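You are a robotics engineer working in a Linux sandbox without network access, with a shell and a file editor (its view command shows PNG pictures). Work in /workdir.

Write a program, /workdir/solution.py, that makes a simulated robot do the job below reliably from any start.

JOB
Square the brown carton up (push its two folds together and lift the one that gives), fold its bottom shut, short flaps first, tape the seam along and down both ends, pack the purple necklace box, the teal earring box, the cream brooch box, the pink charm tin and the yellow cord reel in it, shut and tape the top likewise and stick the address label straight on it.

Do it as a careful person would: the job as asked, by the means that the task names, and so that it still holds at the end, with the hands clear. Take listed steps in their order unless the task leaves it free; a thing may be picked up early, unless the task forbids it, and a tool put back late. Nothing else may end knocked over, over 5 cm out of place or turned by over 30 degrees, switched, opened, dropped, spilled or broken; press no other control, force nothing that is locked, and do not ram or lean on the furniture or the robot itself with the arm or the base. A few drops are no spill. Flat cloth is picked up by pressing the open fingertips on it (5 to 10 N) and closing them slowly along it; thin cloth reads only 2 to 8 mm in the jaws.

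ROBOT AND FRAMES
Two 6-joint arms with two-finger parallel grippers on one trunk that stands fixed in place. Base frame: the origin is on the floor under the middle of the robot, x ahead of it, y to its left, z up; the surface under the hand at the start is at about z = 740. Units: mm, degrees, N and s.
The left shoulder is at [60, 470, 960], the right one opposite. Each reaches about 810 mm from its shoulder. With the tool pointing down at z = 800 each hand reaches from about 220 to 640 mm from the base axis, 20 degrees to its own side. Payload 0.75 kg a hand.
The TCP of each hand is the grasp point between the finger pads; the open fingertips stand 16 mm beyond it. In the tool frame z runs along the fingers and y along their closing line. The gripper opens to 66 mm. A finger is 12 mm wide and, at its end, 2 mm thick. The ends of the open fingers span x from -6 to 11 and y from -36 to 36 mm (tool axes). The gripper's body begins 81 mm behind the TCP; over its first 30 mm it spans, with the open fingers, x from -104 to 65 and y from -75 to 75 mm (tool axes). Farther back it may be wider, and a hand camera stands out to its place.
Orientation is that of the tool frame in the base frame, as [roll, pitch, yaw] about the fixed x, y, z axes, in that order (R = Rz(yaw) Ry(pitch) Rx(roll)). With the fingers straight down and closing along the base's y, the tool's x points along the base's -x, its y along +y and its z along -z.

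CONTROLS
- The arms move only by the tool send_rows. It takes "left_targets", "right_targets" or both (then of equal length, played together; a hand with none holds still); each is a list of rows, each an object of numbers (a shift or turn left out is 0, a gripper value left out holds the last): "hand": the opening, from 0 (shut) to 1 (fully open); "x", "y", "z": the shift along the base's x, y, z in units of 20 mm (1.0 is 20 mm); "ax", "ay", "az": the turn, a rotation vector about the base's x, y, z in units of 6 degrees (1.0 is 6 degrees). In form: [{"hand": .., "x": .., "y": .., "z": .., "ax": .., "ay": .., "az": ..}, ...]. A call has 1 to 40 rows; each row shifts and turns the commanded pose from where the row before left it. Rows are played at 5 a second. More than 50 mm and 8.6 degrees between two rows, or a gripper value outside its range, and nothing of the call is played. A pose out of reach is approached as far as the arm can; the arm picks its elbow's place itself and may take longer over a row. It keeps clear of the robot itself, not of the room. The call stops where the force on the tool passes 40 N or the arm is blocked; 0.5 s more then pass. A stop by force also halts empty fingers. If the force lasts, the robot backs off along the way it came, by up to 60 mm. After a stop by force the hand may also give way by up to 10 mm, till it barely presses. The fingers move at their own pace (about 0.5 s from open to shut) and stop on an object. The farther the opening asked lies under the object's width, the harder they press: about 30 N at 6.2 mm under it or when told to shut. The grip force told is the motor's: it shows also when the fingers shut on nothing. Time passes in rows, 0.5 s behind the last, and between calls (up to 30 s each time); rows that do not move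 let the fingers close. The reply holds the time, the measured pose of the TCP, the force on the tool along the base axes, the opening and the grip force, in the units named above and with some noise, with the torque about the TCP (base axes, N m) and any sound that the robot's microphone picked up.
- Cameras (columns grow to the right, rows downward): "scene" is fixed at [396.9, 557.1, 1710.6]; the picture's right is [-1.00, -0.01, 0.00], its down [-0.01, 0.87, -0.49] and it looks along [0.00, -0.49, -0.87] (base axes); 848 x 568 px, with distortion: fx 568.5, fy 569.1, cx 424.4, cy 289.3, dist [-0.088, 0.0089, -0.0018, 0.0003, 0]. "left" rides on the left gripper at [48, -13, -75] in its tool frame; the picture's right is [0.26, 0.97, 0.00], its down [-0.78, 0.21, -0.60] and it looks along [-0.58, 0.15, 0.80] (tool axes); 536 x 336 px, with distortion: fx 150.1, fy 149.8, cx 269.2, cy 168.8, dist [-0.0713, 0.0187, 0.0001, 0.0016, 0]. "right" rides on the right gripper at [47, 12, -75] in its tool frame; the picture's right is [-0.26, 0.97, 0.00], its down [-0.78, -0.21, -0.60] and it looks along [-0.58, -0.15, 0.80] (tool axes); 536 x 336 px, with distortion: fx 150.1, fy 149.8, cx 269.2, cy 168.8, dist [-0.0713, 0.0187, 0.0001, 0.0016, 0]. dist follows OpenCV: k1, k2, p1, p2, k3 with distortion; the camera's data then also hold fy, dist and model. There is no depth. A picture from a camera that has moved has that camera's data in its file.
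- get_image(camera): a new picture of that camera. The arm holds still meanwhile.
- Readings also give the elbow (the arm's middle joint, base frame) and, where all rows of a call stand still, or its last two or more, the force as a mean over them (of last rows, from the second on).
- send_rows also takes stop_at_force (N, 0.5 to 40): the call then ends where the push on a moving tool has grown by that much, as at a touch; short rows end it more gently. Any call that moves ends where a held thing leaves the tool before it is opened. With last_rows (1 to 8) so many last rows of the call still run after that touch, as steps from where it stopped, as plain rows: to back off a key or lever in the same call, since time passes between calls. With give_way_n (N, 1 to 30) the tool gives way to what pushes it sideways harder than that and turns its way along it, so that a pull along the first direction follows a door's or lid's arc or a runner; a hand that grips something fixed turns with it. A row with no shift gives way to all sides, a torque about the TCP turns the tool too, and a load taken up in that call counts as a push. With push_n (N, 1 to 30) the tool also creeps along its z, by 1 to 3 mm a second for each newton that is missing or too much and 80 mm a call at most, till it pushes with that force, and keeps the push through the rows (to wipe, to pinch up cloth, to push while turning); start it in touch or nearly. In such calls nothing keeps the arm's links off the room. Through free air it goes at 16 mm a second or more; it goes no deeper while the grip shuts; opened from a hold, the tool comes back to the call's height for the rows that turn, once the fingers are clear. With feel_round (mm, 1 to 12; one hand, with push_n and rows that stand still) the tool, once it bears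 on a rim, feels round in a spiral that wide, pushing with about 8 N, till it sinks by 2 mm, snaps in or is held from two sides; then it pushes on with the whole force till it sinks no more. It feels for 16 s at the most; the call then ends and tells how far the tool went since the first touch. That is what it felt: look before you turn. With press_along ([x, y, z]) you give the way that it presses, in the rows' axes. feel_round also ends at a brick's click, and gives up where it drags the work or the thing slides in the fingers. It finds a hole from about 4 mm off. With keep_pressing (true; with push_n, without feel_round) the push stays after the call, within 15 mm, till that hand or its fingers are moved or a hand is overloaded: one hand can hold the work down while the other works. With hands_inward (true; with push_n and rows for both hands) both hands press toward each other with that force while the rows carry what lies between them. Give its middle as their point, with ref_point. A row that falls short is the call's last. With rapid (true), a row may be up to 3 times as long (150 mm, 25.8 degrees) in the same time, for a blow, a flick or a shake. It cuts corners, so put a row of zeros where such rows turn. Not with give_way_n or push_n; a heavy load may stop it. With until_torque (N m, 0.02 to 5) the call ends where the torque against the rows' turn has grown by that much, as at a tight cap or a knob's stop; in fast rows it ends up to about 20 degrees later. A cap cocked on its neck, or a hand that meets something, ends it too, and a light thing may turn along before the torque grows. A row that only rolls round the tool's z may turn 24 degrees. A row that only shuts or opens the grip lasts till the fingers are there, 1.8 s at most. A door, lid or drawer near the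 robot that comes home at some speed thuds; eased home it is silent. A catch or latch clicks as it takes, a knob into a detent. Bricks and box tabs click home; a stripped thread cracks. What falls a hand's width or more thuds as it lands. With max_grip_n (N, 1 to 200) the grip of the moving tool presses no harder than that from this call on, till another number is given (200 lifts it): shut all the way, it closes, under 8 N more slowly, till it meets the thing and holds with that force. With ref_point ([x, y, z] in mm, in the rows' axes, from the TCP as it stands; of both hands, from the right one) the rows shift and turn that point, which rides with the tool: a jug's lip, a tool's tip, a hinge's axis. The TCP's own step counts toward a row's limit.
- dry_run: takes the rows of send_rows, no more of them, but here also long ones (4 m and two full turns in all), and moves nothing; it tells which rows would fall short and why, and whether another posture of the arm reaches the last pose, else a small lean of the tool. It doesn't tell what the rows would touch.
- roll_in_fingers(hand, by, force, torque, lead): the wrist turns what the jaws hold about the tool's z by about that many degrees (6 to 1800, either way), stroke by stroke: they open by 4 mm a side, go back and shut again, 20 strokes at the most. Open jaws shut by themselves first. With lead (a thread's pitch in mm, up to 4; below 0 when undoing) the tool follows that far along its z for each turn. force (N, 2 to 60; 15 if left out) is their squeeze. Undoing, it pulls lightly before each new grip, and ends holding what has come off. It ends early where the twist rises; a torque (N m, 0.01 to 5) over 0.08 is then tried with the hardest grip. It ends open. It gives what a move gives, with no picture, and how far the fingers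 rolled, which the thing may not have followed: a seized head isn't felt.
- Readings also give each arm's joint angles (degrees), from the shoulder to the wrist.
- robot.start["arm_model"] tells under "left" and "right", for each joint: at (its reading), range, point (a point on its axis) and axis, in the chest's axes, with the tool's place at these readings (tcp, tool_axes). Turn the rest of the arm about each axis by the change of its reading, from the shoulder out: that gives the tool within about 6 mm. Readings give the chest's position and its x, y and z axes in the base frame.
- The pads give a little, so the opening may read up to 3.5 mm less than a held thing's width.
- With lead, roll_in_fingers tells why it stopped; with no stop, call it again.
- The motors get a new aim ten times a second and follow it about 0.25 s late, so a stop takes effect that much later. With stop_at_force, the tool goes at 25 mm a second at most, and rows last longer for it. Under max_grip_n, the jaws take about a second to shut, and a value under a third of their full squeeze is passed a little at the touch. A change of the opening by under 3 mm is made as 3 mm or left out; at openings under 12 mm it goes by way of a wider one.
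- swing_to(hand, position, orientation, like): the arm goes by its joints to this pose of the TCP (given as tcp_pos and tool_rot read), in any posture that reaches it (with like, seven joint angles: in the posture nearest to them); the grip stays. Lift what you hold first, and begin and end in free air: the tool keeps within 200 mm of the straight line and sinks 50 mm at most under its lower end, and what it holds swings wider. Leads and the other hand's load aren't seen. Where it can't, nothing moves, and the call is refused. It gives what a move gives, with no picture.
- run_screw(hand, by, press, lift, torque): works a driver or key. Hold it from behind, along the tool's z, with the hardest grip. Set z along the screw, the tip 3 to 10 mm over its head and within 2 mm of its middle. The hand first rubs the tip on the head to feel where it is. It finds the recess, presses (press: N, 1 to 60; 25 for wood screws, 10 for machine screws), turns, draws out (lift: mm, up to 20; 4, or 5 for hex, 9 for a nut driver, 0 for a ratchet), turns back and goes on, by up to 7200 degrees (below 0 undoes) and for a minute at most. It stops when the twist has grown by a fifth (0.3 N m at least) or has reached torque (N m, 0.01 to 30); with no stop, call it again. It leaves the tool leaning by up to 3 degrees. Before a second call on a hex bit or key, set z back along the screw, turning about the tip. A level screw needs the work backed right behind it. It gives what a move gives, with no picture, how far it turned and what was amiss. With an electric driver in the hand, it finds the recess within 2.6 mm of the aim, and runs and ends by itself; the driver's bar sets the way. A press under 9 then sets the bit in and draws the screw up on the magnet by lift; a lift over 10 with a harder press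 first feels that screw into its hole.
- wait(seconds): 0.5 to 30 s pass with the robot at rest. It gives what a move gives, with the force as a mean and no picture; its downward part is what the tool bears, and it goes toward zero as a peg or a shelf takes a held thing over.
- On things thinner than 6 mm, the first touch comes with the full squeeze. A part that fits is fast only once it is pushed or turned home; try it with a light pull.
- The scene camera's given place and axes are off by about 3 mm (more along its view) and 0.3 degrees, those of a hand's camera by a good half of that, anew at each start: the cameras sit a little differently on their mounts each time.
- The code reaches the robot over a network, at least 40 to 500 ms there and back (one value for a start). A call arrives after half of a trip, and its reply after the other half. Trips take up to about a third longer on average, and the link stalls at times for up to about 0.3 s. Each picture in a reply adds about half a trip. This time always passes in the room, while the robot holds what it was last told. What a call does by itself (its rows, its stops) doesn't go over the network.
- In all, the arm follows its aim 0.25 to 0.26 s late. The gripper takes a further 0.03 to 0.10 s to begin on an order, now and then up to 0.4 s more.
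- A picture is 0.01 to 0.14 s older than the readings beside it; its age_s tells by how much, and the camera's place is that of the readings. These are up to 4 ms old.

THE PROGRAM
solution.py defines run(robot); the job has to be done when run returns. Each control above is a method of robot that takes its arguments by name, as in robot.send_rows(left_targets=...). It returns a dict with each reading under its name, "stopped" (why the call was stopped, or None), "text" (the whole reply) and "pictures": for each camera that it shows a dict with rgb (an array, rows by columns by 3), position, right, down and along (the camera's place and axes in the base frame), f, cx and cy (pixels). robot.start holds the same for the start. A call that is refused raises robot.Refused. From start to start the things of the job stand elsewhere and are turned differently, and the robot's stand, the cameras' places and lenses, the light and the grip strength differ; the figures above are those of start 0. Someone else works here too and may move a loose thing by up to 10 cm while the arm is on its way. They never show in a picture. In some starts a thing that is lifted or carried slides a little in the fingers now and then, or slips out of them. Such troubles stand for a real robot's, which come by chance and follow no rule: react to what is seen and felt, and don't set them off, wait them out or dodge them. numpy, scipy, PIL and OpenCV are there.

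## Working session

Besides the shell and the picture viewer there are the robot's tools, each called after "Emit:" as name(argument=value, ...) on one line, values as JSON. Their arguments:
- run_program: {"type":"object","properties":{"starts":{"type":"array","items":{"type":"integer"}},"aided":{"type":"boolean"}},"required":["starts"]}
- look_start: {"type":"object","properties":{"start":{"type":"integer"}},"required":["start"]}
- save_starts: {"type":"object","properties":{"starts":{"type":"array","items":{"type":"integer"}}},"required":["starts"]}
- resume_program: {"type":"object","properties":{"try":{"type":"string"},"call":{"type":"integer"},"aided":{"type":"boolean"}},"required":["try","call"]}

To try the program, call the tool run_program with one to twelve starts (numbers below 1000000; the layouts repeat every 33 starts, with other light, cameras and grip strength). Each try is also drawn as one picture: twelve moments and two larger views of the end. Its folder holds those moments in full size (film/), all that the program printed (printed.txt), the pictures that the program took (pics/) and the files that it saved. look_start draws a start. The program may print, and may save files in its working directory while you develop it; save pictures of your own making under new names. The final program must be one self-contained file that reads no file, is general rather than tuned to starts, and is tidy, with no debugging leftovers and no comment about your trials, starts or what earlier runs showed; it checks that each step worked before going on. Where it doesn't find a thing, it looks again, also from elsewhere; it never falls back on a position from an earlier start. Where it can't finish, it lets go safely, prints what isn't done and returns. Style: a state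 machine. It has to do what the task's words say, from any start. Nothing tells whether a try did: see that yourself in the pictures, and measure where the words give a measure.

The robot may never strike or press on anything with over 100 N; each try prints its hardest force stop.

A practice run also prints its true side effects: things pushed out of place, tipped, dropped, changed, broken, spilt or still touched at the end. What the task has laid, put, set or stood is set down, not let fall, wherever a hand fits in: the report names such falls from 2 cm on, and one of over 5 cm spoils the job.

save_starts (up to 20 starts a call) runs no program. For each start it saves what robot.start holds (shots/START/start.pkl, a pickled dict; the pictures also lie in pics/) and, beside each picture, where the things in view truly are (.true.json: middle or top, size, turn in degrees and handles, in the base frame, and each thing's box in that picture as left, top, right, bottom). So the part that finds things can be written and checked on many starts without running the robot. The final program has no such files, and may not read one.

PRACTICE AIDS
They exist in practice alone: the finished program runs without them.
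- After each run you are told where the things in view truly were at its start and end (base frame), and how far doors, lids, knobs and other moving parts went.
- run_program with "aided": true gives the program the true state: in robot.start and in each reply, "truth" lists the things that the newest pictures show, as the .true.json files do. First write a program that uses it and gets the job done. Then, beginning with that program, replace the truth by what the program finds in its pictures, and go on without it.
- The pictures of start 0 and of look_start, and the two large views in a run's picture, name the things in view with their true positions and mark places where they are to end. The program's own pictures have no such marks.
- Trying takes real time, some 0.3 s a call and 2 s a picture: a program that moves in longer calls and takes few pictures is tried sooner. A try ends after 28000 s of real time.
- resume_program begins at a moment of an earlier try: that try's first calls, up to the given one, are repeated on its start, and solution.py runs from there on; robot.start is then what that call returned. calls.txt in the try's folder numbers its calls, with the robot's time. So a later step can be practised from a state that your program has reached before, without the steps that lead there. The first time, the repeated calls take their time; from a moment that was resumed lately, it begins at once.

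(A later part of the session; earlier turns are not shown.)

```bash
cd /workdir; cat src/eyes.py; cat src/dev.py
```

```text
from edges import *

# ---------------------------------------------------------------- finding things

# A tint is how the logarithm of a colour differs from the table's: in brightness, in red less green, and in green less blue.
TINTING = np.array([[1 / 3, 1, 0], [1 / 3, -1, 1], [1 / 3, 0, -1]])
RED, WHITE, BROWN, DARK = (-0.55, 0.7, -0.14), (0.23, -0.12, -0.19), (-0.24, 0.06, 0.06), (-0.78, -0.13, -0.25)
TOPS = ((-0.41, 0.2, -0.49), (-0.34, -0.69, -0.23), WHITE, WHITE, DARK)
TIN_LID = block((-19, 19), (-19, 19), (17.5, 18), drum=True)
MARKS = {name: [(TIN_LID if name == "charm tin" else SHAPES[name][0], tint)] for name, tint in zip(GOODS, TOPS)}
MARKS.update(carton=[(Box(np.eye(4), (LENGTH + WIDTH, HEIGHT + 2 * FLAP, 8)), BROWN)],
             gun=[(SHAPES["gun"][0], RED), (SHAPES["gun"][3], RED)],
             label=[(SHAPES["label"][0], WHITE), (block((60, 82), (-55, 55), (-1, 0)), DARK)],
             board=[(SHAPES["board"][0], (-0.27, -0.09, -0.24))])
OUTLINES = dict(SHAPES, gun=SHAPES["gun"][:4], board=[Box(np.eye(4), (180, 290, 11))], easel=SHAPES["easel"][:1])
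OUTLINES["charm tin"] = SHAPES["charm tin"] + [TIN_LID]
HEIGHTS = dict(carton=6.0, gun=29.0, label=75.0, board=5.5)       # of the middles of things above the table
CELL = 4.0
SHADE = 0.6                      # a thing may be in shadow, so looking darker counts for less
EVERYWHERE = vec(180, -700), vec(780, 560)


def likeness(views, P, tint, others=()):
    """How like a tint the pictures show some points to be, from 0 to 1, and how well they show them past some boxes."""
    total, weights = np.zeros(P.shape[:-1]), np.full(P.shape[:-1], 0.01)
    for view in views:
        uv, way = view.project(P), view.T[:3, 3] - P
        off = ((view.sample(view.log, uv) - view.table) @ TINTING - tint) / (vec(0.13, 0.05, 0.05) + 0.25 * np.abs(tint))
        off[..., 0] = np.maximum(off[..., 0], off[..., 0] * SHADE)
        far = np.linalg.norm(way, axis=-1)
        weight = view.sees(uv) * np.minimum(view.f[0] / far, 0.7) * (np.maximum(way[..., 2], 0) / far) ** 2
        for box in others:
            weight *= ~box.hides(view.T[:3, 3], P)
        total, weights = total + weight * np.exp(-0.5 * (off * off).sum(-1)), weights + weight
    return total / weights, weights


def stencil(box, turn):
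    """Weights that add up a map inside the footprint of a turned box, less what lies just round it."""
    size = math.ceil((np.linalg.norm(box.T[:2, 3]) + np.linalg.norm(box.half[:2]) + 14) / CELL)
    steps = np.arange(-size, size + 1) * CELL
    P = np.dstack([*np.meshgrid(steps, steps), np.zeros((len(steps),) * 2)]) @ rot(Z, turn) + Z * box.T[2, 3]
    distance = box.distance(P)
    inside, ring = distance < 0, (distance > 2) & (distance < 14)
    return inside / inside.sum() - 0.7 * ring / ring.sum()


def spot(views, name, height, area, taken, last=()):
    """The few poses at which the colours of a thing are best seen in an area, each with its score; where it was last has a lead."""
    xs, ys = (np.arange(a, b, CELL) for a, b in zip(*area))
    P = np.dstack([*np.meshgrid(xs, ys), np.zeros((len(ys), len(xs)))])
    marks = MARKS[name]
    turns = range(0, 360 if len(marks) > 1 else 1 if marks[0][0].drum else 180, 10)
    scores = 0
    for box, tint in marks:
        like = likeness(views, P + Z * (height + box.T[2, 3] + box.half[2]), tint)[0]
        for other in taken:
            like[other.distance(P + Z * other.T[2, 3]) < 0] = 0
        scores = scores + np.array([cv2.filter2D(like, -1, stencil(box, turn), borderType=cv2.BORDER_CONSTANT) for turn in turns]) / len(marks)
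    out = [(T.copy(), 1.4 * scores[:, np.linalg.norm(P[..., :2] - T[:2, 3], axis=-1) < 6].max(initial=0.1)) for T in last]
    least = max(0.12, scores.max() / 2)
    for _ in range(3):
        k, row, column = np.unravel_index(scores.argmax(), scores.shape)
        if scores.max() > least:
            out.append((pose(P[row, column] + Z * height, rot(Z, turns[k])), scores.max()))
        scores[:, np.linalg.norm(P - P[row, column], axis=-1) < marks[0][0].half[0] + 15] = 0
    return out


def flat_carton(T):
    """The flat carton on a footprint; the end toward the robot is to be its bottom."""
    along = T[:3, 0] * np.sign(T[1, 0])
    return Carton(pose(T[:3, 3], np.column_stack([along, Z, np.cross(along, Z)])))


def outline(name, T):
    return flat_carton(T).boxes() if name == "carton" else [part.moved(T) for part in OUTLINES[name]]


def stance(carton, x):
    """The carton slid over the table, and then perhaps with its corners and its upper flaps bent."""
    out = carton.copy(slid(carton.T, x), carton.corner + sum(x[3:4]))
    for wall, by in zip(WALLS, x[4:]):
        out.flaps[upper(carton), wall] += by
    return out.settled()


def read_flaps(views, carton, others):
    """The standing carton with each of its upper flaps at the angle that the pictures bear out best."""
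    end = upper(carton)
    for wall in LONG + LONG[:1] + SHORT:
        if wall in SHORT and max(carton.flaps[end, over] for over in LONG) > 25:
            break
        k, expected = 4 + list(carton.flaps).index((end, wall)), carton.flaps[end, wall]
        rest = carton.boxes()
        flap, scores = rest.pop(k), {}
        rest = [Box(box.T, 2 * box.half + 14) for box in rest]
        for angle in range(5 * round(min(expected, 0) / 5) - 15, 91 if wall in LONG else 116, 5):
            box = Box(carton.flap(end, wall, angle) @ pose(Z * FLAP / 2), 2 * flap.half)
            gains = Edges(views, lambda _: [box], np.zeros(0), rest + others, 12).gains(1.5)
            scores[angle] = (gains - 0.1).sum() - 0.04 * min(abs(angle - expected), 40)
        carton.flaps[end, wall] = max(scores, key=scores.get)
    return carton


class Eyes:
    """Takes the pictures, and keeps the room's things where the pictures show them."""

    def __init__(self, hands):
        self.hands, self.arm, self.room, self.things = hands, hands.arm, hands.room, hands.room.things
        self.seats = unpack(0 * ERROR_SPREAD)[1]
        self.tables = {}

    def look(self, *cameras):
        if set(cameras) & set(SIDE):
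            self.hands.call("wait", seconds=0.5)
        return [self.toned(self.take(camera)) for camera in cameras]

    def take(self, camera):
        return View(camera, self.hands.call("get_image", camera=camera)["pictures"][camera], self.arm, self.seats[camera])

    def toned(self, view):
        """Notes in a picture what colour the table has in it."""
        P = np.stack(np.meshgrid(np.arange(250, 800, 12.0), np.arange(-660, 520, 12.0), TABLE), -1).reshape(-1, 3)
        for box in self.room.boxes(("table", "unknown")):
            P = P[~box.hides(view.T[:3, 3], P + Z)]
        uv = view.project(P)
        colours = view.sample(view.log, uv)[view.sees(uv)]
        if len(colours) > 150:
            self.tables[view.camera] = np.median(colours[colours.mean(1) >= np.median(colours.mean(1))], 0)
        view.table = self.tables.get(view.camera, np.log(vec(210, 170, 120)))
        return view

    def others(self, *names):
        return self.room.boxes(("table", "platform", "odds") + names)

    def around(self, name, margin):
        P = np.vstack([box.frame(100) for box in self.things[name].boxes()])[:, :2]
        return P.min(0) - margin, P.max(0) + margin

    def find(self, name, views, area=EVERYWHERE, least=0.025):
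        """Looks for a thing in an area by its colours, and lays its edges on those in the pictures. Tells whether it is there."""
        others = self.others(name, "feeder" if name == "label" else name)
        height = TABLE + (HEIGHTS[name] if name in HEIGHTS else SHAPES[name][0].half[2] + 2 * HEIGHTS["board"])
        top, found, last = least, None, [self.things[name].T] if name in self.things and name != "carton" else []
        for T, colour in spot(views, name, height, area, [box for box in others if name in GOODS and box.name != "board"], last):
            if name in GOODS and self.room.ground(SHAPES[name][0].moved(T)) == TABLE:
                T[2, 3] = TABLE + SHAPES[name][0].half[2]
            seen = fit(views, lambda x: outline(name, slid(T, x)), (12, 12, 10), others, 10 if name in GOODS else 14)
            if colour * seen.share > top:
                top, found = colour * seen.share, slid(T, seen.x)
        self.note("find", name, found, top)
        if found is not None:
            self.put(name, found)
        return found is not None

    def put(self, name, T):
        if name == "carton":
            self.things[name] = flat_carton(T)
            return
        for part in (name, "feeder")[:1 + (name == "label")]:
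            self.things.setdefault(part, Thing(part, T)).T = T

    def survey(self, views):
        """Learns the robot's errors and the places of the things from many pictures. Gives the things that it does not find."""
        offsets, self.seats = unpack(calibrate(views))
        for side, arm in self.arm.items():
            arm.offsets, arm.stand = offsets[side], np.eye(4)
        views = [self.toned(view) for view in views]
        starts = [pose((700, y, TABLE), rot(Z, turn)) for y in (-120, 0, 120) for turn in (-15, 0, 15)]
        seen, T = max(((fit(views, lambda x: outline("easel", slid(T, x)), (60, 70, 10), (), 30, 4), T) for T in starts), key=lambda pair: pair[0].score)
        self.note("easel", slid(T, seen.x)[:2, 3], heading(slid(T, seen.x)[:3, 0]), seen.share)
        self.put("easel", slid(T, seen.x))
        missing = [name for name in ("gun", "label", "carton", "board") if not self.find(name, views)]
        missing = missing or [name for name in GOODS if not (self.find(name, views, self.around("board", 0)) or self.find(name, views))]
        if not missing:
            self.level(views)
        return missing

    def level(self, views):
        """Finds how high the robot truly stands, and how it leans, from the heights of the things on the table."""
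        names = GOODS + ("gun", "label", "carton")
        poses = [self.things[name].T for name in names]
        poses[-1] = pose(poses[-1][:3, 3], rot(Z, heading(poses[-1][:3, 0])))

        def stand(x):
            return pose((400, 0, TABLE + x[0]), from_rotvec((x[1], x[2], 0))) @ pose((-400, 0, -TABLE))

        def moved(x):
            return [slid(T, by) for T, by in zip(poses, x[3:].reshape(-1, 3))]

        x = np.zeros(3 + 3 * len(names))
        for _ in range(2):
            x = polish(views, lambda x: [box for name, T in zip(names, moved(x)) for box in outline(name, T)], x,
                       np.diag(np.r_[0.1, 10, 10, np.full(3 * len(names), 0.05)]), self.things["feeder"].boxes(), 12,
                       lambda x: [stand(x) @ view.T for view in views])
        self.note("stand", x[:3])
        for name, T in zip(names, moved(x)):
            self.put(name, T)
        for arm in self.arm.values():
            arm.stand = stand(x)

    def thing(self, name, *cameras):
        """Looks for a thing round about where it was, and with both hands' cameras also everywhere else. Tells whether it is found."""
        views = self.look(*cameras)
        return self.find(name, views, self.around(name, 130), 0.035) or set(cameras) > set(SIDE) and self.find(name, views, least=0.05)

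    def nearest(self, views, guesses, reach):
        """The one of some guesses at the carton that fits the pictures best when it is slid by up to reach."""
        others = self.others("carton")
        starts = [guess.copy(shifted(guess.T, (x, y, 0))) for guess in guesses
                  for x, y in itertools.product(range(-reach, reach + 1, 40), repeat=2) if math.hypot(x, y) <= reach + 10]
        fits = [fit(views, lambda x: stance(start, x).boxes(), (25, 25, 12), others, 18) for start in starts]
        return max(((seen, stance(start, seen.x)) for seen, start in zip(fits, starts)), key=lambda pair: pair[0].score)[1]

    def carton(self, views, guesses, flaps):
        """The carton as some pictures show it, with or without its upper flaps measured; None if they don't show it."""
        others, top, found = self.others("carton"), 0.12, None
        for reach in (0, 120):
            carton, spread = self.nearest(views, guesses, reach), (5, 5, 2, 10)
            if flaps and carton.stands():
                carton, spread = read_flaps(views, carton, others), spread + (6, 6, 6, 6)
            seen = fit(views, lambda x: stance(carton, x).boxes(), spread, others, 12, 0 if carton.stands() else 1)
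            if seen.share > top:
                top, found = seen.share, stance(carton, seen.x)
            if top > (0.22 if carton.stands() else 0.19) and gap(found.T, guesses[0].T)[0] < 14:
                break
        self.note("carton", found, top, reach)
        return found

    def held(self, side):
        """Measures how a thing sits in a hand, where it may swing or slide. Tells whether it is seen there."""
        arm = self.arm[side]
        views, name, was = self.look("scene", side), arm.load.name, arm.at @ arm.hold
        others = self.others() + arm.load.boxes(was)[len(OUTLINES[name]):]
        pivot = pose(arm.at[:3, 3], was[:3, :3])
        if name == "gun":
            starts = [(0, 1), (0, 2)]
        else:
            starts = [(along, 1) for along in (0, 20, -20, 40, -40, 60, -60) if abs(along) < SHAPES[name][0].half[0]]
        top, found = 0.17 if name == "gun" else 0.08, None
        for along, wide in starts:
            def placed(x):
                return pivot @ nudge(x) @ inv(pivot) @ shifted(was, level(arm.at[:3, 0]) * along)

            seen = fit(views, lambda x: outline(name, placed(x)), wide * vec(8, 4, 5, 6, 8, 12), others, 6, 6)
            score = seen.share if name == "gun" else (seen.share + 0.1) * self.coloured(views, name, placed(seen.x)) * (1.2 if along == 0 else 1)
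            if score > top:
                top, found = score, placed(seen.x)
            if name == "gun" and top > 0.2:
                break
        self.note("held", name, found, top)
        if found is not None:
            arm.hold = inv(arm.at) @ found
        return found is not None

    def coloured(self, views, name, T):
        """How much of the top of a thing at a pose has its colour, as far as the pictures show it."""
        box, tint = MARKS[name][0]
        steps = np.linspace(-0.7, 0.7, 9)
        P = apply(T @ box.T, np.array([(x, y, 1) for x in steps for y in steps]) * box.half)
        like, weights = likeness(views, P + Z, tint, self.others(name))
        if name == "label": self.note("coloured", like @ weights / weights.sum())
        return like @ weights / weights.sum()

    def label_on(self, views, T):
        """The pose of the label if it lies flat near a pose, else None."""
        seen = fit(views, lambda x: outline("label", slid(T, x)), (30, 25, 15), (), 10, 4)
        self.note("label", slid(T, seen.x), seen.share)
        return slid(T, seen.x) if seen.share > 0.15 and self.coloured(views, "label", slid(T, seen.x)) > 0.25 else None

    def tape_on(self, views, carton):
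        """Whether a strip of another colour than the card runs all along the carton's seam."""
        P = apply(seam_frame(carton), np.stack(np.meshgrid(np.linspace(-95, 95, 11), (-45, -10, 10, 45), 0), -1)[:, :, 0])
        contrasts = []
        for view in views:
            uv = view.project(P)
            tints = view.sample(view.log, uv) @ TINTING
            contrasts.append(np.linalg.norm(tints[[1, 2]] - tints[[0, 3]], axis=-1).min(0) * view.sees(uv).all(0))
        self.note("tape", np.max(contrasts, 0) * 10)
        return np.mean(np.max(contrasts, 0) > 0.12) > 0.8
"""Development helpers: resumable state, truth, printing."""
import pickle, os, time, json, sys, traceback
from job import *
from scipy.optimize import least_squares
np.set_printoptions(precision=1, suppress=True, linewidth=200, legacy='1.25')
NAMES = {'purple necklace box':'necklace box','teal earring box':'earring box','cream brooch box':'brooch box','pink charm tin':'charm tin','yellow cord reel':'cord reel','grey project board':'board','red tape gun':'gun','address label':'label'}
fm = lambda v, m='%.0f': ','.join(m % x for x in np.ravel(v))
def key(r):
    return '/workdir/states/%s_%s_%s.pkl' % (r['t'], '_'.join(map(str, r['left_tcp_pos'])), '_'.join(map(str, r['right_tcp_pos'])))
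def nearest(r):
    want = np.array([r['t'], *r['left_tcp_pos'], *r['right_tcp_pos']]); c = []
    for f in os.listdir('/workdir/states'):
        d = np.abs(np.array(f[:-4].split('_'), float) - want)
        if d[0] < 0.35 and d[1:].max() < 1.2: c.append((round(d[0], 1) + (d[1:].max() > 0.55), -os.path.getmtime('/workdir/states/' + f), f))
    return '/workdir/states/' + min(c)[2]
def txt(a):
    if isinstance(a, dict): return '{' + ' '.join(f'{str(k)[:1]}:{txt(v)}' for k, v in a.items()) + '}'
    if isinstance(a, np.ndarray): return fm(a, '%.1f')
    if isinstance(a, float): return '%.1f' % a
    return str(a)
class Bot(Mover):
    n = 0
    def __getstate__(s): return {k: v for k, v in s.__dict__.items() if k not in ('robot', 'reply')}
    def call(s, name, **kw):
        s.n += 1
        if not hasattr(s, 'heard'): s.heard = collections.Counter()
        r = super().call(name, **kw)
        for l in r['text'].split('\n'):
            if 'heard' in l and 'rip' not in l: print(f'    [{s.n}]', l)
        return r
    def play(s, *a, **kw):
        r = super().play(*a, **kw)
        if r: print(f'    [{s.n}] STOP', r[:400 if 'FULL' in os.environ else 90])
        return r
    def free(s, left=None, right=None, **kw):
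        try: super().free(left, right, **kw)
        finally:
            for h, w in (('left', left), ('right', right)):
                if w is not None and gap(s.arm[h].at, w[-1] if isinstance(w, list) else w)[0] > 5: s.show('SHORT', h[0])
    def show(s, tag='', hands='lr'):
        out = f'  [{s.n}] {tag}'
        for h in SIDE:
            if h[0] not in hands: continue
            a = s.arm[h]; T = a.at; G = a.goal
            out += f' | {h[0].upper()} p={fm(T[:3,3])} e={fm(T[:3,3]-G[:3,3])} r={fm(to_rotvec(T[:3,:3]@G[:3,:3].T))} F={fm(a.force)} j={a.jaws:.0f}'
        print(out)
def gun_true(t, prior):
    c = np.array(t['centre']); h = np.array(t['handles'][0]) - c
    def res(v):
        R = from_rotvec(v) @ prior[:3, :3]
        return np.r_[R @ vec(-93.2, -17, 0) - h, np.degrees(np.arccos(np.clip(R[2, 2], -1, 1))) - t['tilt'], wrap(heading(R[:, 0]) - t['yaw']) * np.hypot(*R[:2, 0]), v * 0.05]
    return pose(c, from_rotvec(least_squares(res, vec(.1, .1, .1)).x) @ prior[:3, :3])
def carton_true(truth, guess=None):
    if guess is None:
        t = truth['brown carton']; A = rot(Z, t['yaw'] + 180) @ X; guess = Carton(pose(t['centre'], np.column_stack([A, Z, np.cross(A, Z)])))
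    c = guess.copy(); T0 = c.T; obs = []
    for k, t in truth.items():
        if not k.startswith('brown carton') or 'inside' in k: continue
        w = k.split()[2:]
        if not w: obs.append(('wall', 'front', t))
        elif w[1] == 'wall':
            obs.append(('wall', w[0], t)); c.corner = t['now'] if w[0] != 'back' else 180 - t['now']
        else:
            e = TOP if w[1] == 'top' else BOTTOM; c.flaps[e, w[0]] = t['now']; obs.append((e, w[0], t))
    if not obs: return c
    def res(v):
        c.T = pose(T0[:3, 3] + v[:3], from_rotvec(v[3:]) @ T0[:3, :3]); r = [v * 0.003]
        for e, w, t in obs:
            if e == 'wall': r.append(c.wall(w)[:3, 3] - t['centre'])
            else:
                F = c.flap(e, w); r += [F[:3, 3] - t['pivot'], apply(F, Z * FLAP / 2) - t['centre'], 60 * np.cross(F[:3, 0], t['axis'])]
        return np.concatenate(r)
    s = least_squares(res, np.ones(6) * 0.01); r = res(s.x); c.err = np.abs(r[6:]).max()
    return c
def ctxt(c): return f'c={fm(c.T[:3,3])} x={fm(c.T[:3,0],"%.2f")} z={fm(c.T[:3,2],"%.2f")} th={c.corner:.1f} B={fm([c.flaps[BOTTOM,w] for w in WALLS])} T={fm([c.flaps[TOP,w] for w in WALLS])}'
def true_things(truth):
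    out = {}
    for k, t in truth.items():
        if k not in NAMES: continue
        n = NAMES[k]; out[n] = Thing(n, pose(t['centre'], rot(Z, t['yaw'] + 90 * (n == 'label'))), SHAPES[n]); out[n].tilt = t.get('tilt', 0)
        if n == 'label': out['feeder'] = Thing('feeder', out[n].T, SHAPES['feeder'])
    return out
class DevEyes(Eyes):
    truth = {}; all = None; G = np.eye(4)
    def look(s, *cams):
        s.truth = {}; return super().look(*cams)
    def take(s, cam):
        r = s.hands.call('get_image', camera=cam); p = r['pictures'][cam]
        s.truth.update({t['name']: t for t in r.get('truth', [])}); s.all = dict(s.all or {}, **s.truth)
        nm = f'{s.hands.n:04d}{cam[0]}_{s.job.state}'
        cv2.imwrite(nm + '.png', p['rgb'][..., ::-1])
        pickle.dump(dict(pic={k: v for k, v in p.items() if k != 'rgb'}, truth=r.get('truth'), arm=s.hands.arm, things=s.things, error=s.seats[cam], G=s.G, guesses=s.job.guesses), open(nm + '.pkl', 'wb'))
        return View(cam, p, s.arm, s.seats[cam])
    def survey(s, views):
        s.quiet = True; m = super().survey(views); s.quiet = False
        json.dump(s.all, open('layout.json', 'w')); pickle.dump(s.things, open('things.pkl', 'wb'))
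        print('grip', [s.arm[h].squeeze for h in SIDE])
        if s.all and not m:
            th = true_things(s.all); th['carton'] = carton_true(s.all); N = [n for n in th if n not in ('feeder', 'board')]
            A = np.array([th[n].T[:3, 3] for n in N]); B = np.array([s.things[n].T[:3, 3] for n in N])
            x = least_squares(lambda x: (apply(pose((x[0], x[1], 0), rot(Z, x[2])), A) - B)[:, :2].ravel(), [0, 0, 0.1], loss='cauchy').x
            s.G = pose((x[0], x[1], 0), rot(Z, x[2])); print('G', fm(x, '%.1f'), 'errors', ' '.join(fm(d) for d in (B - apply(s.G, A))[:, :2]))
        return m
    quiet = False
    def note(s, kind, *a):
        n = f'    [{s.hands.n}]'
        if kind == 'carton':
            c, share, reach = a
            if c is None: print(n, 'CARTON NOT SEEN'); return
            out = ''
            if 'brown carton' in s.truth or any(k.startswith('brown carton') for k in s.truth):
                t = carton_true(s.truth, c.copy(inv(s.G) @ c.T)); t.T = s.G @ t.T; d = gap(t.T, c.T); e = upper(t); f = [c.flaps[e, w] - t.flaps[e, w] for w in WALLS]
                if d[0] > 4 or d[1] > 2 or abs(t.corner - c.corner) > 3 or (s.job.state == 'check' and c.stands() and e not in s.job.taped and np.abs(f).max() > 6): out = f'ERR {fm(c.T[:3,3]-t.T[:3,3])} {d[1]:.0f} th {c.corner-t.corner:.0f} fl {fm(f)}'
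            if out or s.job.state in ('check', 'recover') or gap(c.T, s.things['carton'].T)[0] > 6:
                print(n, f'c={fm(c.T[:3,3])} yaw={heading(c.T[:3,0] if abs(c.T[2,0])<0.7 else c.T[:3,2]):.0f} th={c.corner:.0f} fl={fm([c.flaps[upper(c),w] for w in WALLS])} off=%.0f/%.0f' % gap(c.T, s.things['carton'].T), f'{share:.2f}' + '+' * (reach > 0), out)
        elif kind == 'find':
            name, T, top = a; t = true_things(s.truth).get(name)
            if s.quiet:
                if top < 0.07: print(n, 'weak', name, '%.3f' % top)
            elif T is None: print(n, 'no', name)
            else:
                d = T[:3, 3] - apply(s.G, t.T[:3, 3]) if t else 0 * Z; m = np.linalg.norm(T[:3, 3] - s.things[name].T[:3, 3])
                if np.linalg.norm(d) > 4 or m > 5 or top < 0.06: print(n, name, 'ERR', fm(d), 'moved %.0f' % m, '%.3f' % top)
        elif kind == 'held':
            name, T, share = a; out = ''; arm = s.arm['right' if name == 'gun' else 'left']
            if T is None: print(n, 'HELD NOT SEEN'); return
            if name == 'gun' and 'red tape gun' in s.truth: e = apply(T, ROLLER) - apply(s.G @ gun_true(s.truth['red tape gun'], T), ROLLER)
            elif name in true_things(s.truth): e = T[:3, 3] - apply(s.G, true_things(s.truth)[name].T[:3, 3])
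            else: e = 0 * Z
            d = gap(T, arm.at @ arm.hold)
            if np.abs(e).max() > 5 or d[0] > 9 + 8 * (name == 'gun') or share < 0.22: print(n, 'held', name, 'moved %.0f/%.0f' % d, '%.2f' % share, 'ERR', fm(e))
        elif kind == 'label':
            S = inv(seam_frame(s.things['carton'])); L = S @ a[0]; t = s.truth.get('address label'); out = ''
            if t: out = f"true {fm(apply(S @ s.G, t['centre']))} yaw {wrap(t['yaw'] + heading((S @ s.G)[:3, 0]), 90):.0f} z {fm(t['foot_top_z'])}"
            print(n, 'label', fm(L[:2, 3]), 'yaw %.1f' % wrap(heading(L[:3, 0]), 180), '%.2f' % a[1], out)
        else: print(n, kind, *(('%.2f' % x if isinstance(x, float) else txt(x)) for x in a))
def note(s, *a): print(f'    [{s.hands.n}]', *map(txt, a))
Job.note = note
def mark(job):
    """makes a moment that can be resumed"""
    if job.state in ('check', None): return
    job.hands.play({'left': [(job.arm['left'].aimed, job.arm['left'].push)]}, {}); job.eyes.truth = {}
    pickle.dump(job, open(key(job.hands.reply), 'wb'))
    print(f'[{job.hands.n}] t={job.hands.reply["t"]:.0f} {job.state}')
def begin(robot):
    if robot.start['t'] > 0:
        job = pickle.load(open(nearest(robot.start), 'rb')); job.hands.robot = robot; job.hands.reply = robot.start
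        return job
    hands = Bot(robot)
    job = Job(hands, DevEyes(hands)); job.eyes.job = job
    return job
def drive(job, until=()):
    try:
        while job.state and job.state not in until:
            job.step(); mark(job)
    except Exception:
        print(traceback.format_exc()[-700:]); return False
    return True
CAMS = dict(left=([48, -13, -75], [[0.26, 0.97, 0], [-0.78, 0.21, -0.6], [-0.58, 0.15, 0.8]]), right=([47, 12, -75], [[-0.26, 0.97, 0], [-0.78, -0.21, -0.6], [-0.58, -0.15, 0.8]]))
def camera_pose(h, p, target, up=Z, low=22):
    """tool pose with the camera at p, the target `low` degrees above the picture's middle"""
    u, _, vt = np.linalg.svd(np.column_stack(CAMS[h][1])); C = u @ vt @ rot(X, low)
    a = unit(target - p); d = unit(-up + a * (up @ a)); W = np.column_stack([np.cross(d, a), d, a])
    return place(CAMS[h][0], p, W @ C.T)
```

```bash
cd /workdir; cat src/arms.py src/room.py
```

```text
from bodies import *

# ---------------------------------------------------------------- arms

FRICTION = vec(0.15, 0.42, 0.05, 0.15, 0.22, 0.2)      # degrees by which a moving joint trails its aim
LOAD_FRICTION = vec(0, 0.09, 0.13, 0, 0, 0)            # and per N m of its load
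SAG = vec(0, 0.16, 0.12, 0.45, 0.3, 0)                 # degrees per N m of gravity
GIVE = vec(0.355, 0.16, 0.12, 0.55, 0.3, 3.0)           # degrees per N m that the tool puts on its work


class Trouble(Exception):
    """A step did not work."""


def gravity(side, q):
    """Rough torque (N m) that the arm's own weight puts on each joint."""
    T, elbow, wrist = forward(side, q)
    axes = jacobian(side, q)[3:].T
    s = shoulder(side)
    masses = [((s + elbow) / 2, 0.8, 1), ((elbow + wrist) / 2, 0.9, 2), (wrist + T[:3, 2] * 90 - T[:3, 0] * 15, 0.9, 5)]
    return np.array([sum(axes[j] @ np.cross((c - p) / 1000, -9.81 * m * Z) for c, m, last in masses if j <= last)
                     for j, p in enumerate([s, s, elbow, wrist, wrist, wrist])])


class Arm:
    """One arm: turns true poses of the tool into commands, and its readings into true poses."""

    def __init__(self, side, reply):
        self.side = side
        self.offsets, self.stand = np.zeros(6), np.eye(4)
        self.read(reply)
        self.opening = OPEN
        self.drift = np.zeros(6)
        self.push = np.zeros(3)
        self.command = forward(side, self.q - SAG * gravity(side, self.q))[0]
        self.aimed = self.q.copy()
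        self.lost = False
        self.load, self.hold, self.weight = None, None, 0.0

    def read(self, reply):
        s = self.side
        self.raw = pose(reply[s + "_tcp_pos"], Rotation.from_euler("xyz", reply[s + "_tool_rot"], degrees=True).as_matrix())
        self.q = np.delete(np.array(reply[s + "_joint angles"], float), 2)
        self.force = np.array(reply.get(s + "_mean force", reply[s + "_force"]), float)
        self.torque = np.array(reply[s + "_torque"], float)
        self.jaws = reply[s + "_finger_gap"]
        self.squeeze = reply[s + "_gripper_force"]

    def true(self, q):
        return self.stand @ forward(self.side, q + self.offsets)[0]

    @property
    def at(self):
        """Where the tool truly is."""
        return self.true(self.q) @ inv(forward(self.side, self.q)[0]) @ self.raw

    @property
    def goal(self):
        """Where the tool was last sent."""
        return self.true(self.aimed)

    def solve(self, T):
        """Joint readings that put the tool at a true pose; None if it is out of reach."""
        q = inverse(self.side, inv(self.stand) @ T)
        if q is None:
            return None
        q -= self.offsets
        return q if np.all(q > JOINT_LO + [1, 1, 12, 1, 1, 1]) and np.all(q < JOINT_HI - 1.5) else None

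    def plan(self, run, lag=1.0):
        """Commands for a run of joint readings and pushes, with friction and sag allowed for."""
        out, last, drift = [], self.aimed, self.drift
        for q, push in run:
            drift = np.clip(drift + (q - last) / 0.2, -1, 1)
            g = gravity(self.side, q)
            lead = lag * drift * (FRICTION + LOAD_FRICTION * np.abs(g)) - SAG * g
            lead += GIVE * np.degrees((push + self.weight * Z) @ jacobian(self.side, q)[:3]) / 1000
            out.append((forward(self.side, q + lead)[0], q, drift, push))
            last = q
        return out

    def halted(self, way, reason):
        """A touch leaves the command on its way, as far as the tool got; other stops make it the measured pose."""
        if "measured one" in reason:
            self.command = self.raw.copy()
        else:
            fine = [blend(A, B, s) for A, B in zip(way, way[1:]) for s in np.linspace(0, 1, 8)]
            lead = way[0][:3, 3] - forward(self.side, self.aimed)[0][:3, 3]
            ahead = unit(way[-1][:3, 3] - way[0][:3, 3] + 1e-9)
            here = shifted(self.raw, lead - ahead * (lead @ ahead))
            self.command = min(fine, key=lambda T: np.dot(gap(T, here), (1, 0.5)))
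        self.aimed = self.q.copy()
        self.push = np.zeros(3)
        self.lost = True

    def resync(self):
        """In free air, what the tool is off its aim tells how far the robot's command has strayed."""
        aimed = forward(self.side, self.aimed)[0]
        self.command = pose(self.command[:3, 3] + self.raw[:3, 3] - aimed[:3, 3],
                            self.command[:3, :3] @ aimed[:3, :3].T @ self.raw[:3, :3])
        self.aimed = self.q.copy()
        self.lost = False


class Hands:
    """Moves one or both arms along true poses."""

    def __init__(self, robot):
        self.robot = robot
        self.reply = robot.start
        self.arm = {side: Arm(side, robot.start) for side in SIDE}
        self.heard = collections.Counter()

    def call(self, name, **arguments):
        try:
            reply = getattr(self.robot, name)(**arguments)
        except self.robot.Refused as refusal:
            raise Trouble(str(refusal)) from refusal
        if "t" in reply:
            self.reply = reply
            for arm in self.arm.values():
                arm.read(reply)
            self.heard.update(re.findall(r"\w+", " ".join(re.findall(r"heard: (.*)", reply["text"]))))
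        return reply

    def play(self, joints, jaws, lag=1.0, **options):
        """Plays runs of joint readings. Gives the reason if the robot stopped."""
        plans = {s: self.arm[s].plan(run, lag) for s, run in joints.items()}
        steps = {s: [] for s in plans}
        last = {s: self.arm[s].command for s in plans}
        for i in range(len(next(iter(plans.values())))):
            n = max(max(d / 48, a / 8.4) for d, a in (gap(last[s], plans[s][i][0]) for s in plans))
            n = max(1, math.ceil(n))
            for s in plans:
                steps[s] += [(blend(last[s], plans[s][i][0], (k + 1) / n),) + plans[s][i][1:] for k in range(n)]
                last[s] = plans[s][i][0]
        for s, opening in jaws.items():
            self.arm[s].opening = opening
        count = len(next(iter(steps.values())))
        size = math.ceil(count / math.ceil(count / 40))
        for i in range(0, count, size):
            ways = {s: [self.arm[s].command] + [step[0] for step in steps[s][i:i + size]] for s in steps}
            rows = {s + "_targets": [self.row(A, B, jaws.get(s)) for A, B in zip(w, w[1:])] for s, w in ways.items()}
            reply = self.call("send_rows", **rows, **options)
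            for s in steps:
                arm = self.arm[s]
                if reply["stopped"]:
                    arm.halted(ways[s], reply["stopped"])
                else:
                    arm.command, arm.aimed, arm.drift, arm.push = steps[s][i:i + size][-1]
                    arm.lost |= "push_n" in options or "give_way_n" in options
            if reply["stopped"]:
                for arm in self.arm.values():
                    if "measured one" in reply["stopped"]:
                        arm.halted(None, reply["stopped"])
                return reply["stopped"]
        return None

    @staticmethod
    def row(A, B, opening):
        shift = (B[:3, 3] - A[:3, 3]) / 20
        turn = to_rotvec(B[:3, :3] @ A[:3, :3].T) / 6
        row = dict(zip(("x", "y", "z", "ax", "ay", "az"), (round(float(v), 5) for v in (*shift, *turn))))
        if opening is not None:
            row["hand"] = float(np.clip(opening / OPEN, 0, 1))
        return row

    def move(self, left=None, right=None, step=25.0, turn=7.0, jaws=None, rest=1, push=None, least=1, **options):
        """Takes the tools straight through true poses, at so many mm and degrees a row."""
        jaws = jaws or {}
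        ways = {s: w if isinstance(w, list) else [w] for s, w in (("left", left), ("right", right)) if w is not None}
        here = {s: self.arm[s].goal for s in SIDE if s in {*ways, *jaws, *(push or ())}}
        joints = {s: [self.arm[s].aimed] for s in here}
        for i in range(max([len(w) for w in ways.values()], default=0)):
            there = {s: ways[s][min(i, len(ways[s]) - 1)] if s in ways else here[s] for s in here}
            n = max(least, math.ceil(max(max(d / step, a / turn) for d, a in (gap(here[s], there[s]) for s in here)) - 1e-6))
            for s in here:
                for k in range(n):
                    T = blend(here[s], there[s], (k + 1) / n)
                    q = self.arm[s].solve(T)
                    if q is None:
                        raise Trouble(f"the {s} hand cannot reach {np.round(T[:3, 3])}")
                    joints[s].append(q)
            here = there
        runs = {}
        for s, run in joints.items():
            before = self.arm[s].push
            after = np.asarray((push or {}).get(s, before), float)
            run = run[1:] or run * least
            run = [(q, before + (after - before) * (k + 1) / len(run)) for k, q in enumerate(run)]
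            runs[s] = run + run[-1:] * rest
        if stopped := self.play(runs, jaws, **options):
            raise Trouble(stopped.partition(" (the")[0])

    def spread(self, routes, step):
        """Rows of joint readings, as many for each arm, that lead along routes."""
        runs = {s: [self.arm[s].aimed] for s in routes}
        for s, route in routes.items():
            for q in route:
                last = runs[s][-1]
                n = math.ceil(max(gap(forward(s, last)[0], forward(s, q)[0])[0], np.abs(q - last).max() * 5.5) / step)
                runs[s] += list(np.linspace(last, q, n + 1)[1:]) + [q]
        count = max(map(len, runs.values()))
        return {s: (run + run[-1:] * count)[1:count] for s, run in runs.items()}

    def glide(self, runs, jaws):
        return self.play({s: [(q, np.zeros(3)) for q in run] for s, run in runs.items()}, jaws)

    def grip(self, left=None, right=None, rest=3, **options):
        jaws = {s: v for s, v in (("left", left), ("right", right)) if v is not None}
        self.move(jaws=jaws, rest=rest, **options)

    def free(self, left=None, right=None, within=2.5, **options):
        """A move through free air that ends on the pose."""
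        ways = {s: w if isinstance(w, list) else [w] for s, w in (("left", left), ("right", right)) if w is not None}
        for attempt in range(3):
            self.move(**ways, **options)
            ways = {s: w[-1:] for s, w in ways.items() if gap(self.arm[s].at, w[-1])[0] > within or self.arm[s].lost}
            if not ways or attempt == 2:
                break
            for s in ways:
                self.arm[s].resync()
        for s, way in ways.items():
            if gap(self.arm[s].at, way[-1])[0] > 14:
                raise Trouble(f"the {s} hand stops {gap(self.arm[s].at, way[-1])[0]:.0f} mm short")

    def touch(self, way, most, left=None, right=None, **options):
        """From these poses the hands feel their way on, by so many mm at most. Tells whether all met something."""
        starts = {s: T for s, T in (("left", left), ("right", right)) if T is not None}
        self.move(**starts, step=6, **options)
        trail = {s: (self.arm[s].goal[:3, 3] - self.arm[s].at[:3, 3]) @ way for s in starts}
        for depth in np.arange(3, most + 1, 3):
            self.move(**{s: shifted(starts[s], way * depth) for s in trail}, rest=1)
            trail = {s: min(before, behind) for s, before in trail.items()
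                     if (behind := (self.arm[s].goal[:3, 3] - self.arm[s].at[:3, 3]) @ way) < min(before, 1.5) + 3.5}
            if not trail:
                return True
        return False
from arms import *

# ---------------------------------------------------------------- room

FURNITURE = [block((235, 1000), (-700, 540), (600, TABLE), name="table"),
             block((-500, 180), (-600, 600), (600, 833), name="platform"),
             block((0, 1000), (-1000, -700), (600, 1800), name="wall"),
             block((800, 1000), (-700, 540), (600, 850), name="odds and ends")]
LEVER = vec(8, 7, 6, 2.5, 3.5, 1.5)        # about how many mm of the hand's way one degree of each joint makes
ROAMING = np.array([[-110, -70, 25, -165, 10, -168], [110, 68, 165, 165, 118, 168]], float)
REACH = 590.0


def other(side):
    return "left" if side == "right" else "right"


def body(arm, q=None, loaded=True):
    """An arm with what it holds, as boxes."""
    q = arm.aimed if q is None else q
    _, elbow, wrist = forward(arm.side, q + arm.offsets)
    parts = PALM + finger_boxes(arm.opening) + [part.moved(arm.hold) for part in (arm.load.parts if arm.load and loaded else ())]
    T = arm.true(q)
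    return [part.moved(T, "hand") for part in parts] + [beam(shoulder(arm.side), elbow, 100), beam(elbow, wrist, 70)]


def off_line(P, a, b):
    """How far points (rows, points, 3) lie from one line piece for each row."""
    a, d = a[:, None], (b - a)[:, None]
    s = np.clip(((P - a) * d).sum(-1) / (d * d).sum(-1), 0, 1)
    return np.linalg.norm(P - a - s[..., None] * d, axis=-1).min(1)


class Room:
    """What stands where, and how the arms get past it."""

    def __init__(self, arms):
        self.arm = arms
        self.things = {}

    def boxes(self, but=()):
        held = [arm.load for arm in self.arm.values()]
        out = FURNITURE + [box for thing in self.things.values() if not any(thing is load for load in held) for box in thing.boxes()]
        return [box for box in out if not any(word in box.name for word in but)]

    def clearance(self, side, Q, boxes, opening=None, most=60.0):
        """For rows of joint readings, how near the arm comes to some boxes, and the hand to its own arm."""
        arm = self.arm[side]
        T, elbow, wrist = forward(side, np.atleast_2d(Q) + arm.offsets)
        local = [fingers(arm.opening if opening is None else opening), PALM_POINTS]
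        local = np.vstack(local + [apply(arm.hold, part.frame()) for part in (arm.load.parts if arm.load else ())])
        P = apply(arm.stand, local @ T[:, :3, :3].transpose(0, 2, 1) + T[:, None, :3, 3])
        middle = P.mean(1)
        radius = np.linalg.norm(local - local.mean(0), axis=1).max()
        limbs = np.concatenate([np.linspace(elbow, wrist, 9, axis=1), np.linspace(shoulder(side), elbow, 7, axis=1)[:, 3:]], 1)
        outer = P[:, local[:, 2] > -150]
        base = np.tile(shoulder(side), (len(T), 1))
        out = np.minimum.reduce([np.full(len(T), most), 2 * (off_line(outer, elbow, wrist) - 25),
                                 off_line(outer, base, elbow) - 50, off_line(P, base, base - Z * 120) - 75])
        for box in boxes:
            near = box.distance(middle) < radius + out
            if near.any():
                out[near] = np.minimum(out[near], box.distance(P[near]).min(1))
            out = np.minimum(out, box.distance(limbs).min(1) - 40)
        return out

    def ease(self, side, Q):
        """How far, in about mm, joint readings are from the ends of the arm's range."""
        Q = np.atleast_2d(Q)
        reach = np.linalg.norm(forward(side, Q + self.arm[side].offsets)[2] - shoulder(side), axis=1)
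        return min((REACH - reach.max()) / 2, (JOINT_HI - 3 - Q).min(), (Q - JOINT_LO - 3).min(), Q[:, 4].min() - 8)

    def rate(self, ways, but=(), opening=None, boxes=None):
        """The least room that one or both hands have along lists of poses; very low if they cannot follow them."""
        runs = {side: [self.arm[side].solve(T) for T in way] for side, way in ways.items()}
        if any(q is None for run in runs.values() for q in run):
            return -1000.0
        runs = {side: np.array(run) for side, run in runs.items()}
        if any(np.abs(np.diff(run, axis=0)).max(initial=0) > 150 for run in runs.values()):
            return -500.0
        boxes = self.boxes(but) if boxes is None else boxes
        least = min(min(self.ease(side, run), self.clearance(side, run, boxes, opening).min()) for side, run in runs.items())
        if len(runs) == 2:
            for left, right in zip(runs["left"], runs["right"]):
                least = min(least, self.clearance("left", left, body(self.arm["right"], right), opening)[0] / 2)
        return least

    def ways_out(self, side, q):
        """Joint readings a little way back, up and to the arm's own side."""
        arm = self.arm[side]
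        T = arm.true(q)
        ways = (-T[:3, 2], Z, unit(Z - T[:3, 2] + 1e-6), unit(Z + Y * SIDE[side]), Y * SIDE[side])
        out = [arm.solve(shifted(T, way * by)) for way in ways for by in (40, 90)]
        return [far for far in out if far is not None and np.abs(far - q).max() < 60]

    def route(self, side, goal, boxes):
        """Joint readings that lead to a goal past some boxes, as wide of them as can be."""
        for margin, attempts in ((22, 150), (15, 400), (8, 800)):
            if path := self.search(side, goal, boxes, float(margin), attempts):
                return path
        raise Trouble(f"the {side} arm finds no clear way")

    def search(self, side, goal, boxes, margin, attempts):
        start = self.arm[side].aimed
        ends = np.array([start, goal])
        room = self.clearance(side, ends, boxes) - 2

        def clear(a, b):
            Q = np.linspace(a, b, 2 + int(np.linalg.norm((b - a) * LEVER) / 16))
            need = np.minimum(margin, (room + 0.12 * np.linalg.norm((Q[:, None] - ends) * LEVER, axis=2)).min(1))
            return all(np.all(self.clearance(side, Q[k::4], boxes, most=margin) >= need[k::4]) for k in (1, 3, 0, 2) if k < len(Q))

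        if clear(start, goal):
            return [goal]
        rng = np.random.default_rng(1)
        trees = [[[q]] + [[q, out] for out in self.ways_out(side, q) if clear(q, out)] for q in ends]
        for attempt in range(attempts):
            grown, met = trees[attempt % 2], trees[1 - attempt % 2]
            spread = 100 + min(2 * attempt, 300)
            middle = start + rng.random() * (goal - start) if rng.random() < 0.6 else grown[rng.integers(len(grown))][-1]
            aimed = middle + rng.normal(size=6) * spread / LEVER / 1.5 - vec(0, 8, 0, 0, 0, 0)
            aimed = np.clip(aimed, *ROAMING)
            branch = min(grown, key=lambda path: np.linalg.norm((path[-1] - aimed) * LEVER))
            q = branch[-1] + (aimed - branch[-1]) * min(1, rng.choice((220, 120, 50)) / (np.linalg.norm((aimed - branch[-1]) * LEVER) + 1e-6))
            if self.ease(side, q) < 0 or not clear(branch[-1], q):
                continue
            grown.append(branch + [q])
            link = min(met, key=lambda path: np.linalg.norm((path[-1] - q) * LEVER))
            if clear(q, link[-1]):
                path = grown[-1] + link[::-1]
                return self.shorten(path[::-1] if attempt % 2 else path, clear)[1:]
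        return None

    @staticmethod
    def shorten(path, clear):
        out, i = path[:1], 0
        while i < len(path) - 1:
            i = next(k for k in range(len(path) - 1, i, -1) if k == i + 1 or clear(path[i], path[k]))
            out.append(path[i])
        for share in (0.5, 0.5, 0.3):
            for k in range(1, len(out) - 1):
                q = out[k] + share * ((out[k - 1] + out[k + 1]) / 2 - out[k])
                if clear(out[k - 1], q) and clear(q, out[k + 1]):
                    out[k] = q
        return out

    def ground(self, box):
        """The height of what a box would stand on there; None if it would lie over the board's rim."""
        board = self.things["board"].boxes()[0]
        inside = (np.abs(apply(inv(board.T), box.frame())[:, :2]) < board.half[:2] - 5).all(1)
        return TABLE + 2 * board.half[2] if inside.all() else None if inside.any() else TABLE

    def space(self, boxes, but=()):
        """How near some boxes come to the loose things in the room."""
        P = np.vstack([box.frame() for box in boxes])
        return min(box.distance(P).min() for box in self.boxes(("table",) + tuple(but)))


class Mover(Hands):
    """Hands that know the room."""

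    def __init__(self, robot):
        super().__init__(robot)
        self.room = Room(self.arm)

    def travel(self, left=None, right=None, jaws=None, but=(), step=45.0):
        """Takes one or both hands through free air to a pose."""
        goals = {side: self.arm[side].solve(T) for side, T in (("left", left), ("right", right)) if T is not None}
        if any(q is None for q in goals.values()):
            raise Trouble("a hand cannot reach its place")
        for side, opening in (jaws or {}).items():
            self.arm[side].opening = opening
        room, boxes = self.room, self.room.boxes(but)
        for attempt in range(3):
            order = sorted(goals, key=lambda s: -room.clearance(s, goals[s], body(self.arm[other(s)]))[0])
            routes, at = {}, {side: arm.aimed for side, arm in self.arm.items()}
            for side in order:
                routes[side] = room.route(side, goals[side], boxes + body(self.arm[other(side)], at[other(side)]))
                at[side] = goals[side]
            runs = self.spread(routes, step)
            together = len(runs) == 2 and all(room.clearance("left", a, body(self.arm["right"], b))[0] > 45
                                              for a, b in zip(runs["left"], runs["right"]))
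            batches = [runs] if together else [self.spread({side: routes[side]}, step) for side in order]
            if not any(self.glide(batch, {s: o for s, o in (jaws or {}).items() if s in batch}) for batch in batches):
                break
        else:
            raise Trouble("an arm is stopped on its way")
        for side in goals:
            if self.arm[side].lost or gap(self.arm[side].at, self.arm[side].goal)[0] > 12:
                T = self.arm[side].goal
                self.arm[side].resync()
                self.free(**{side: T})
```

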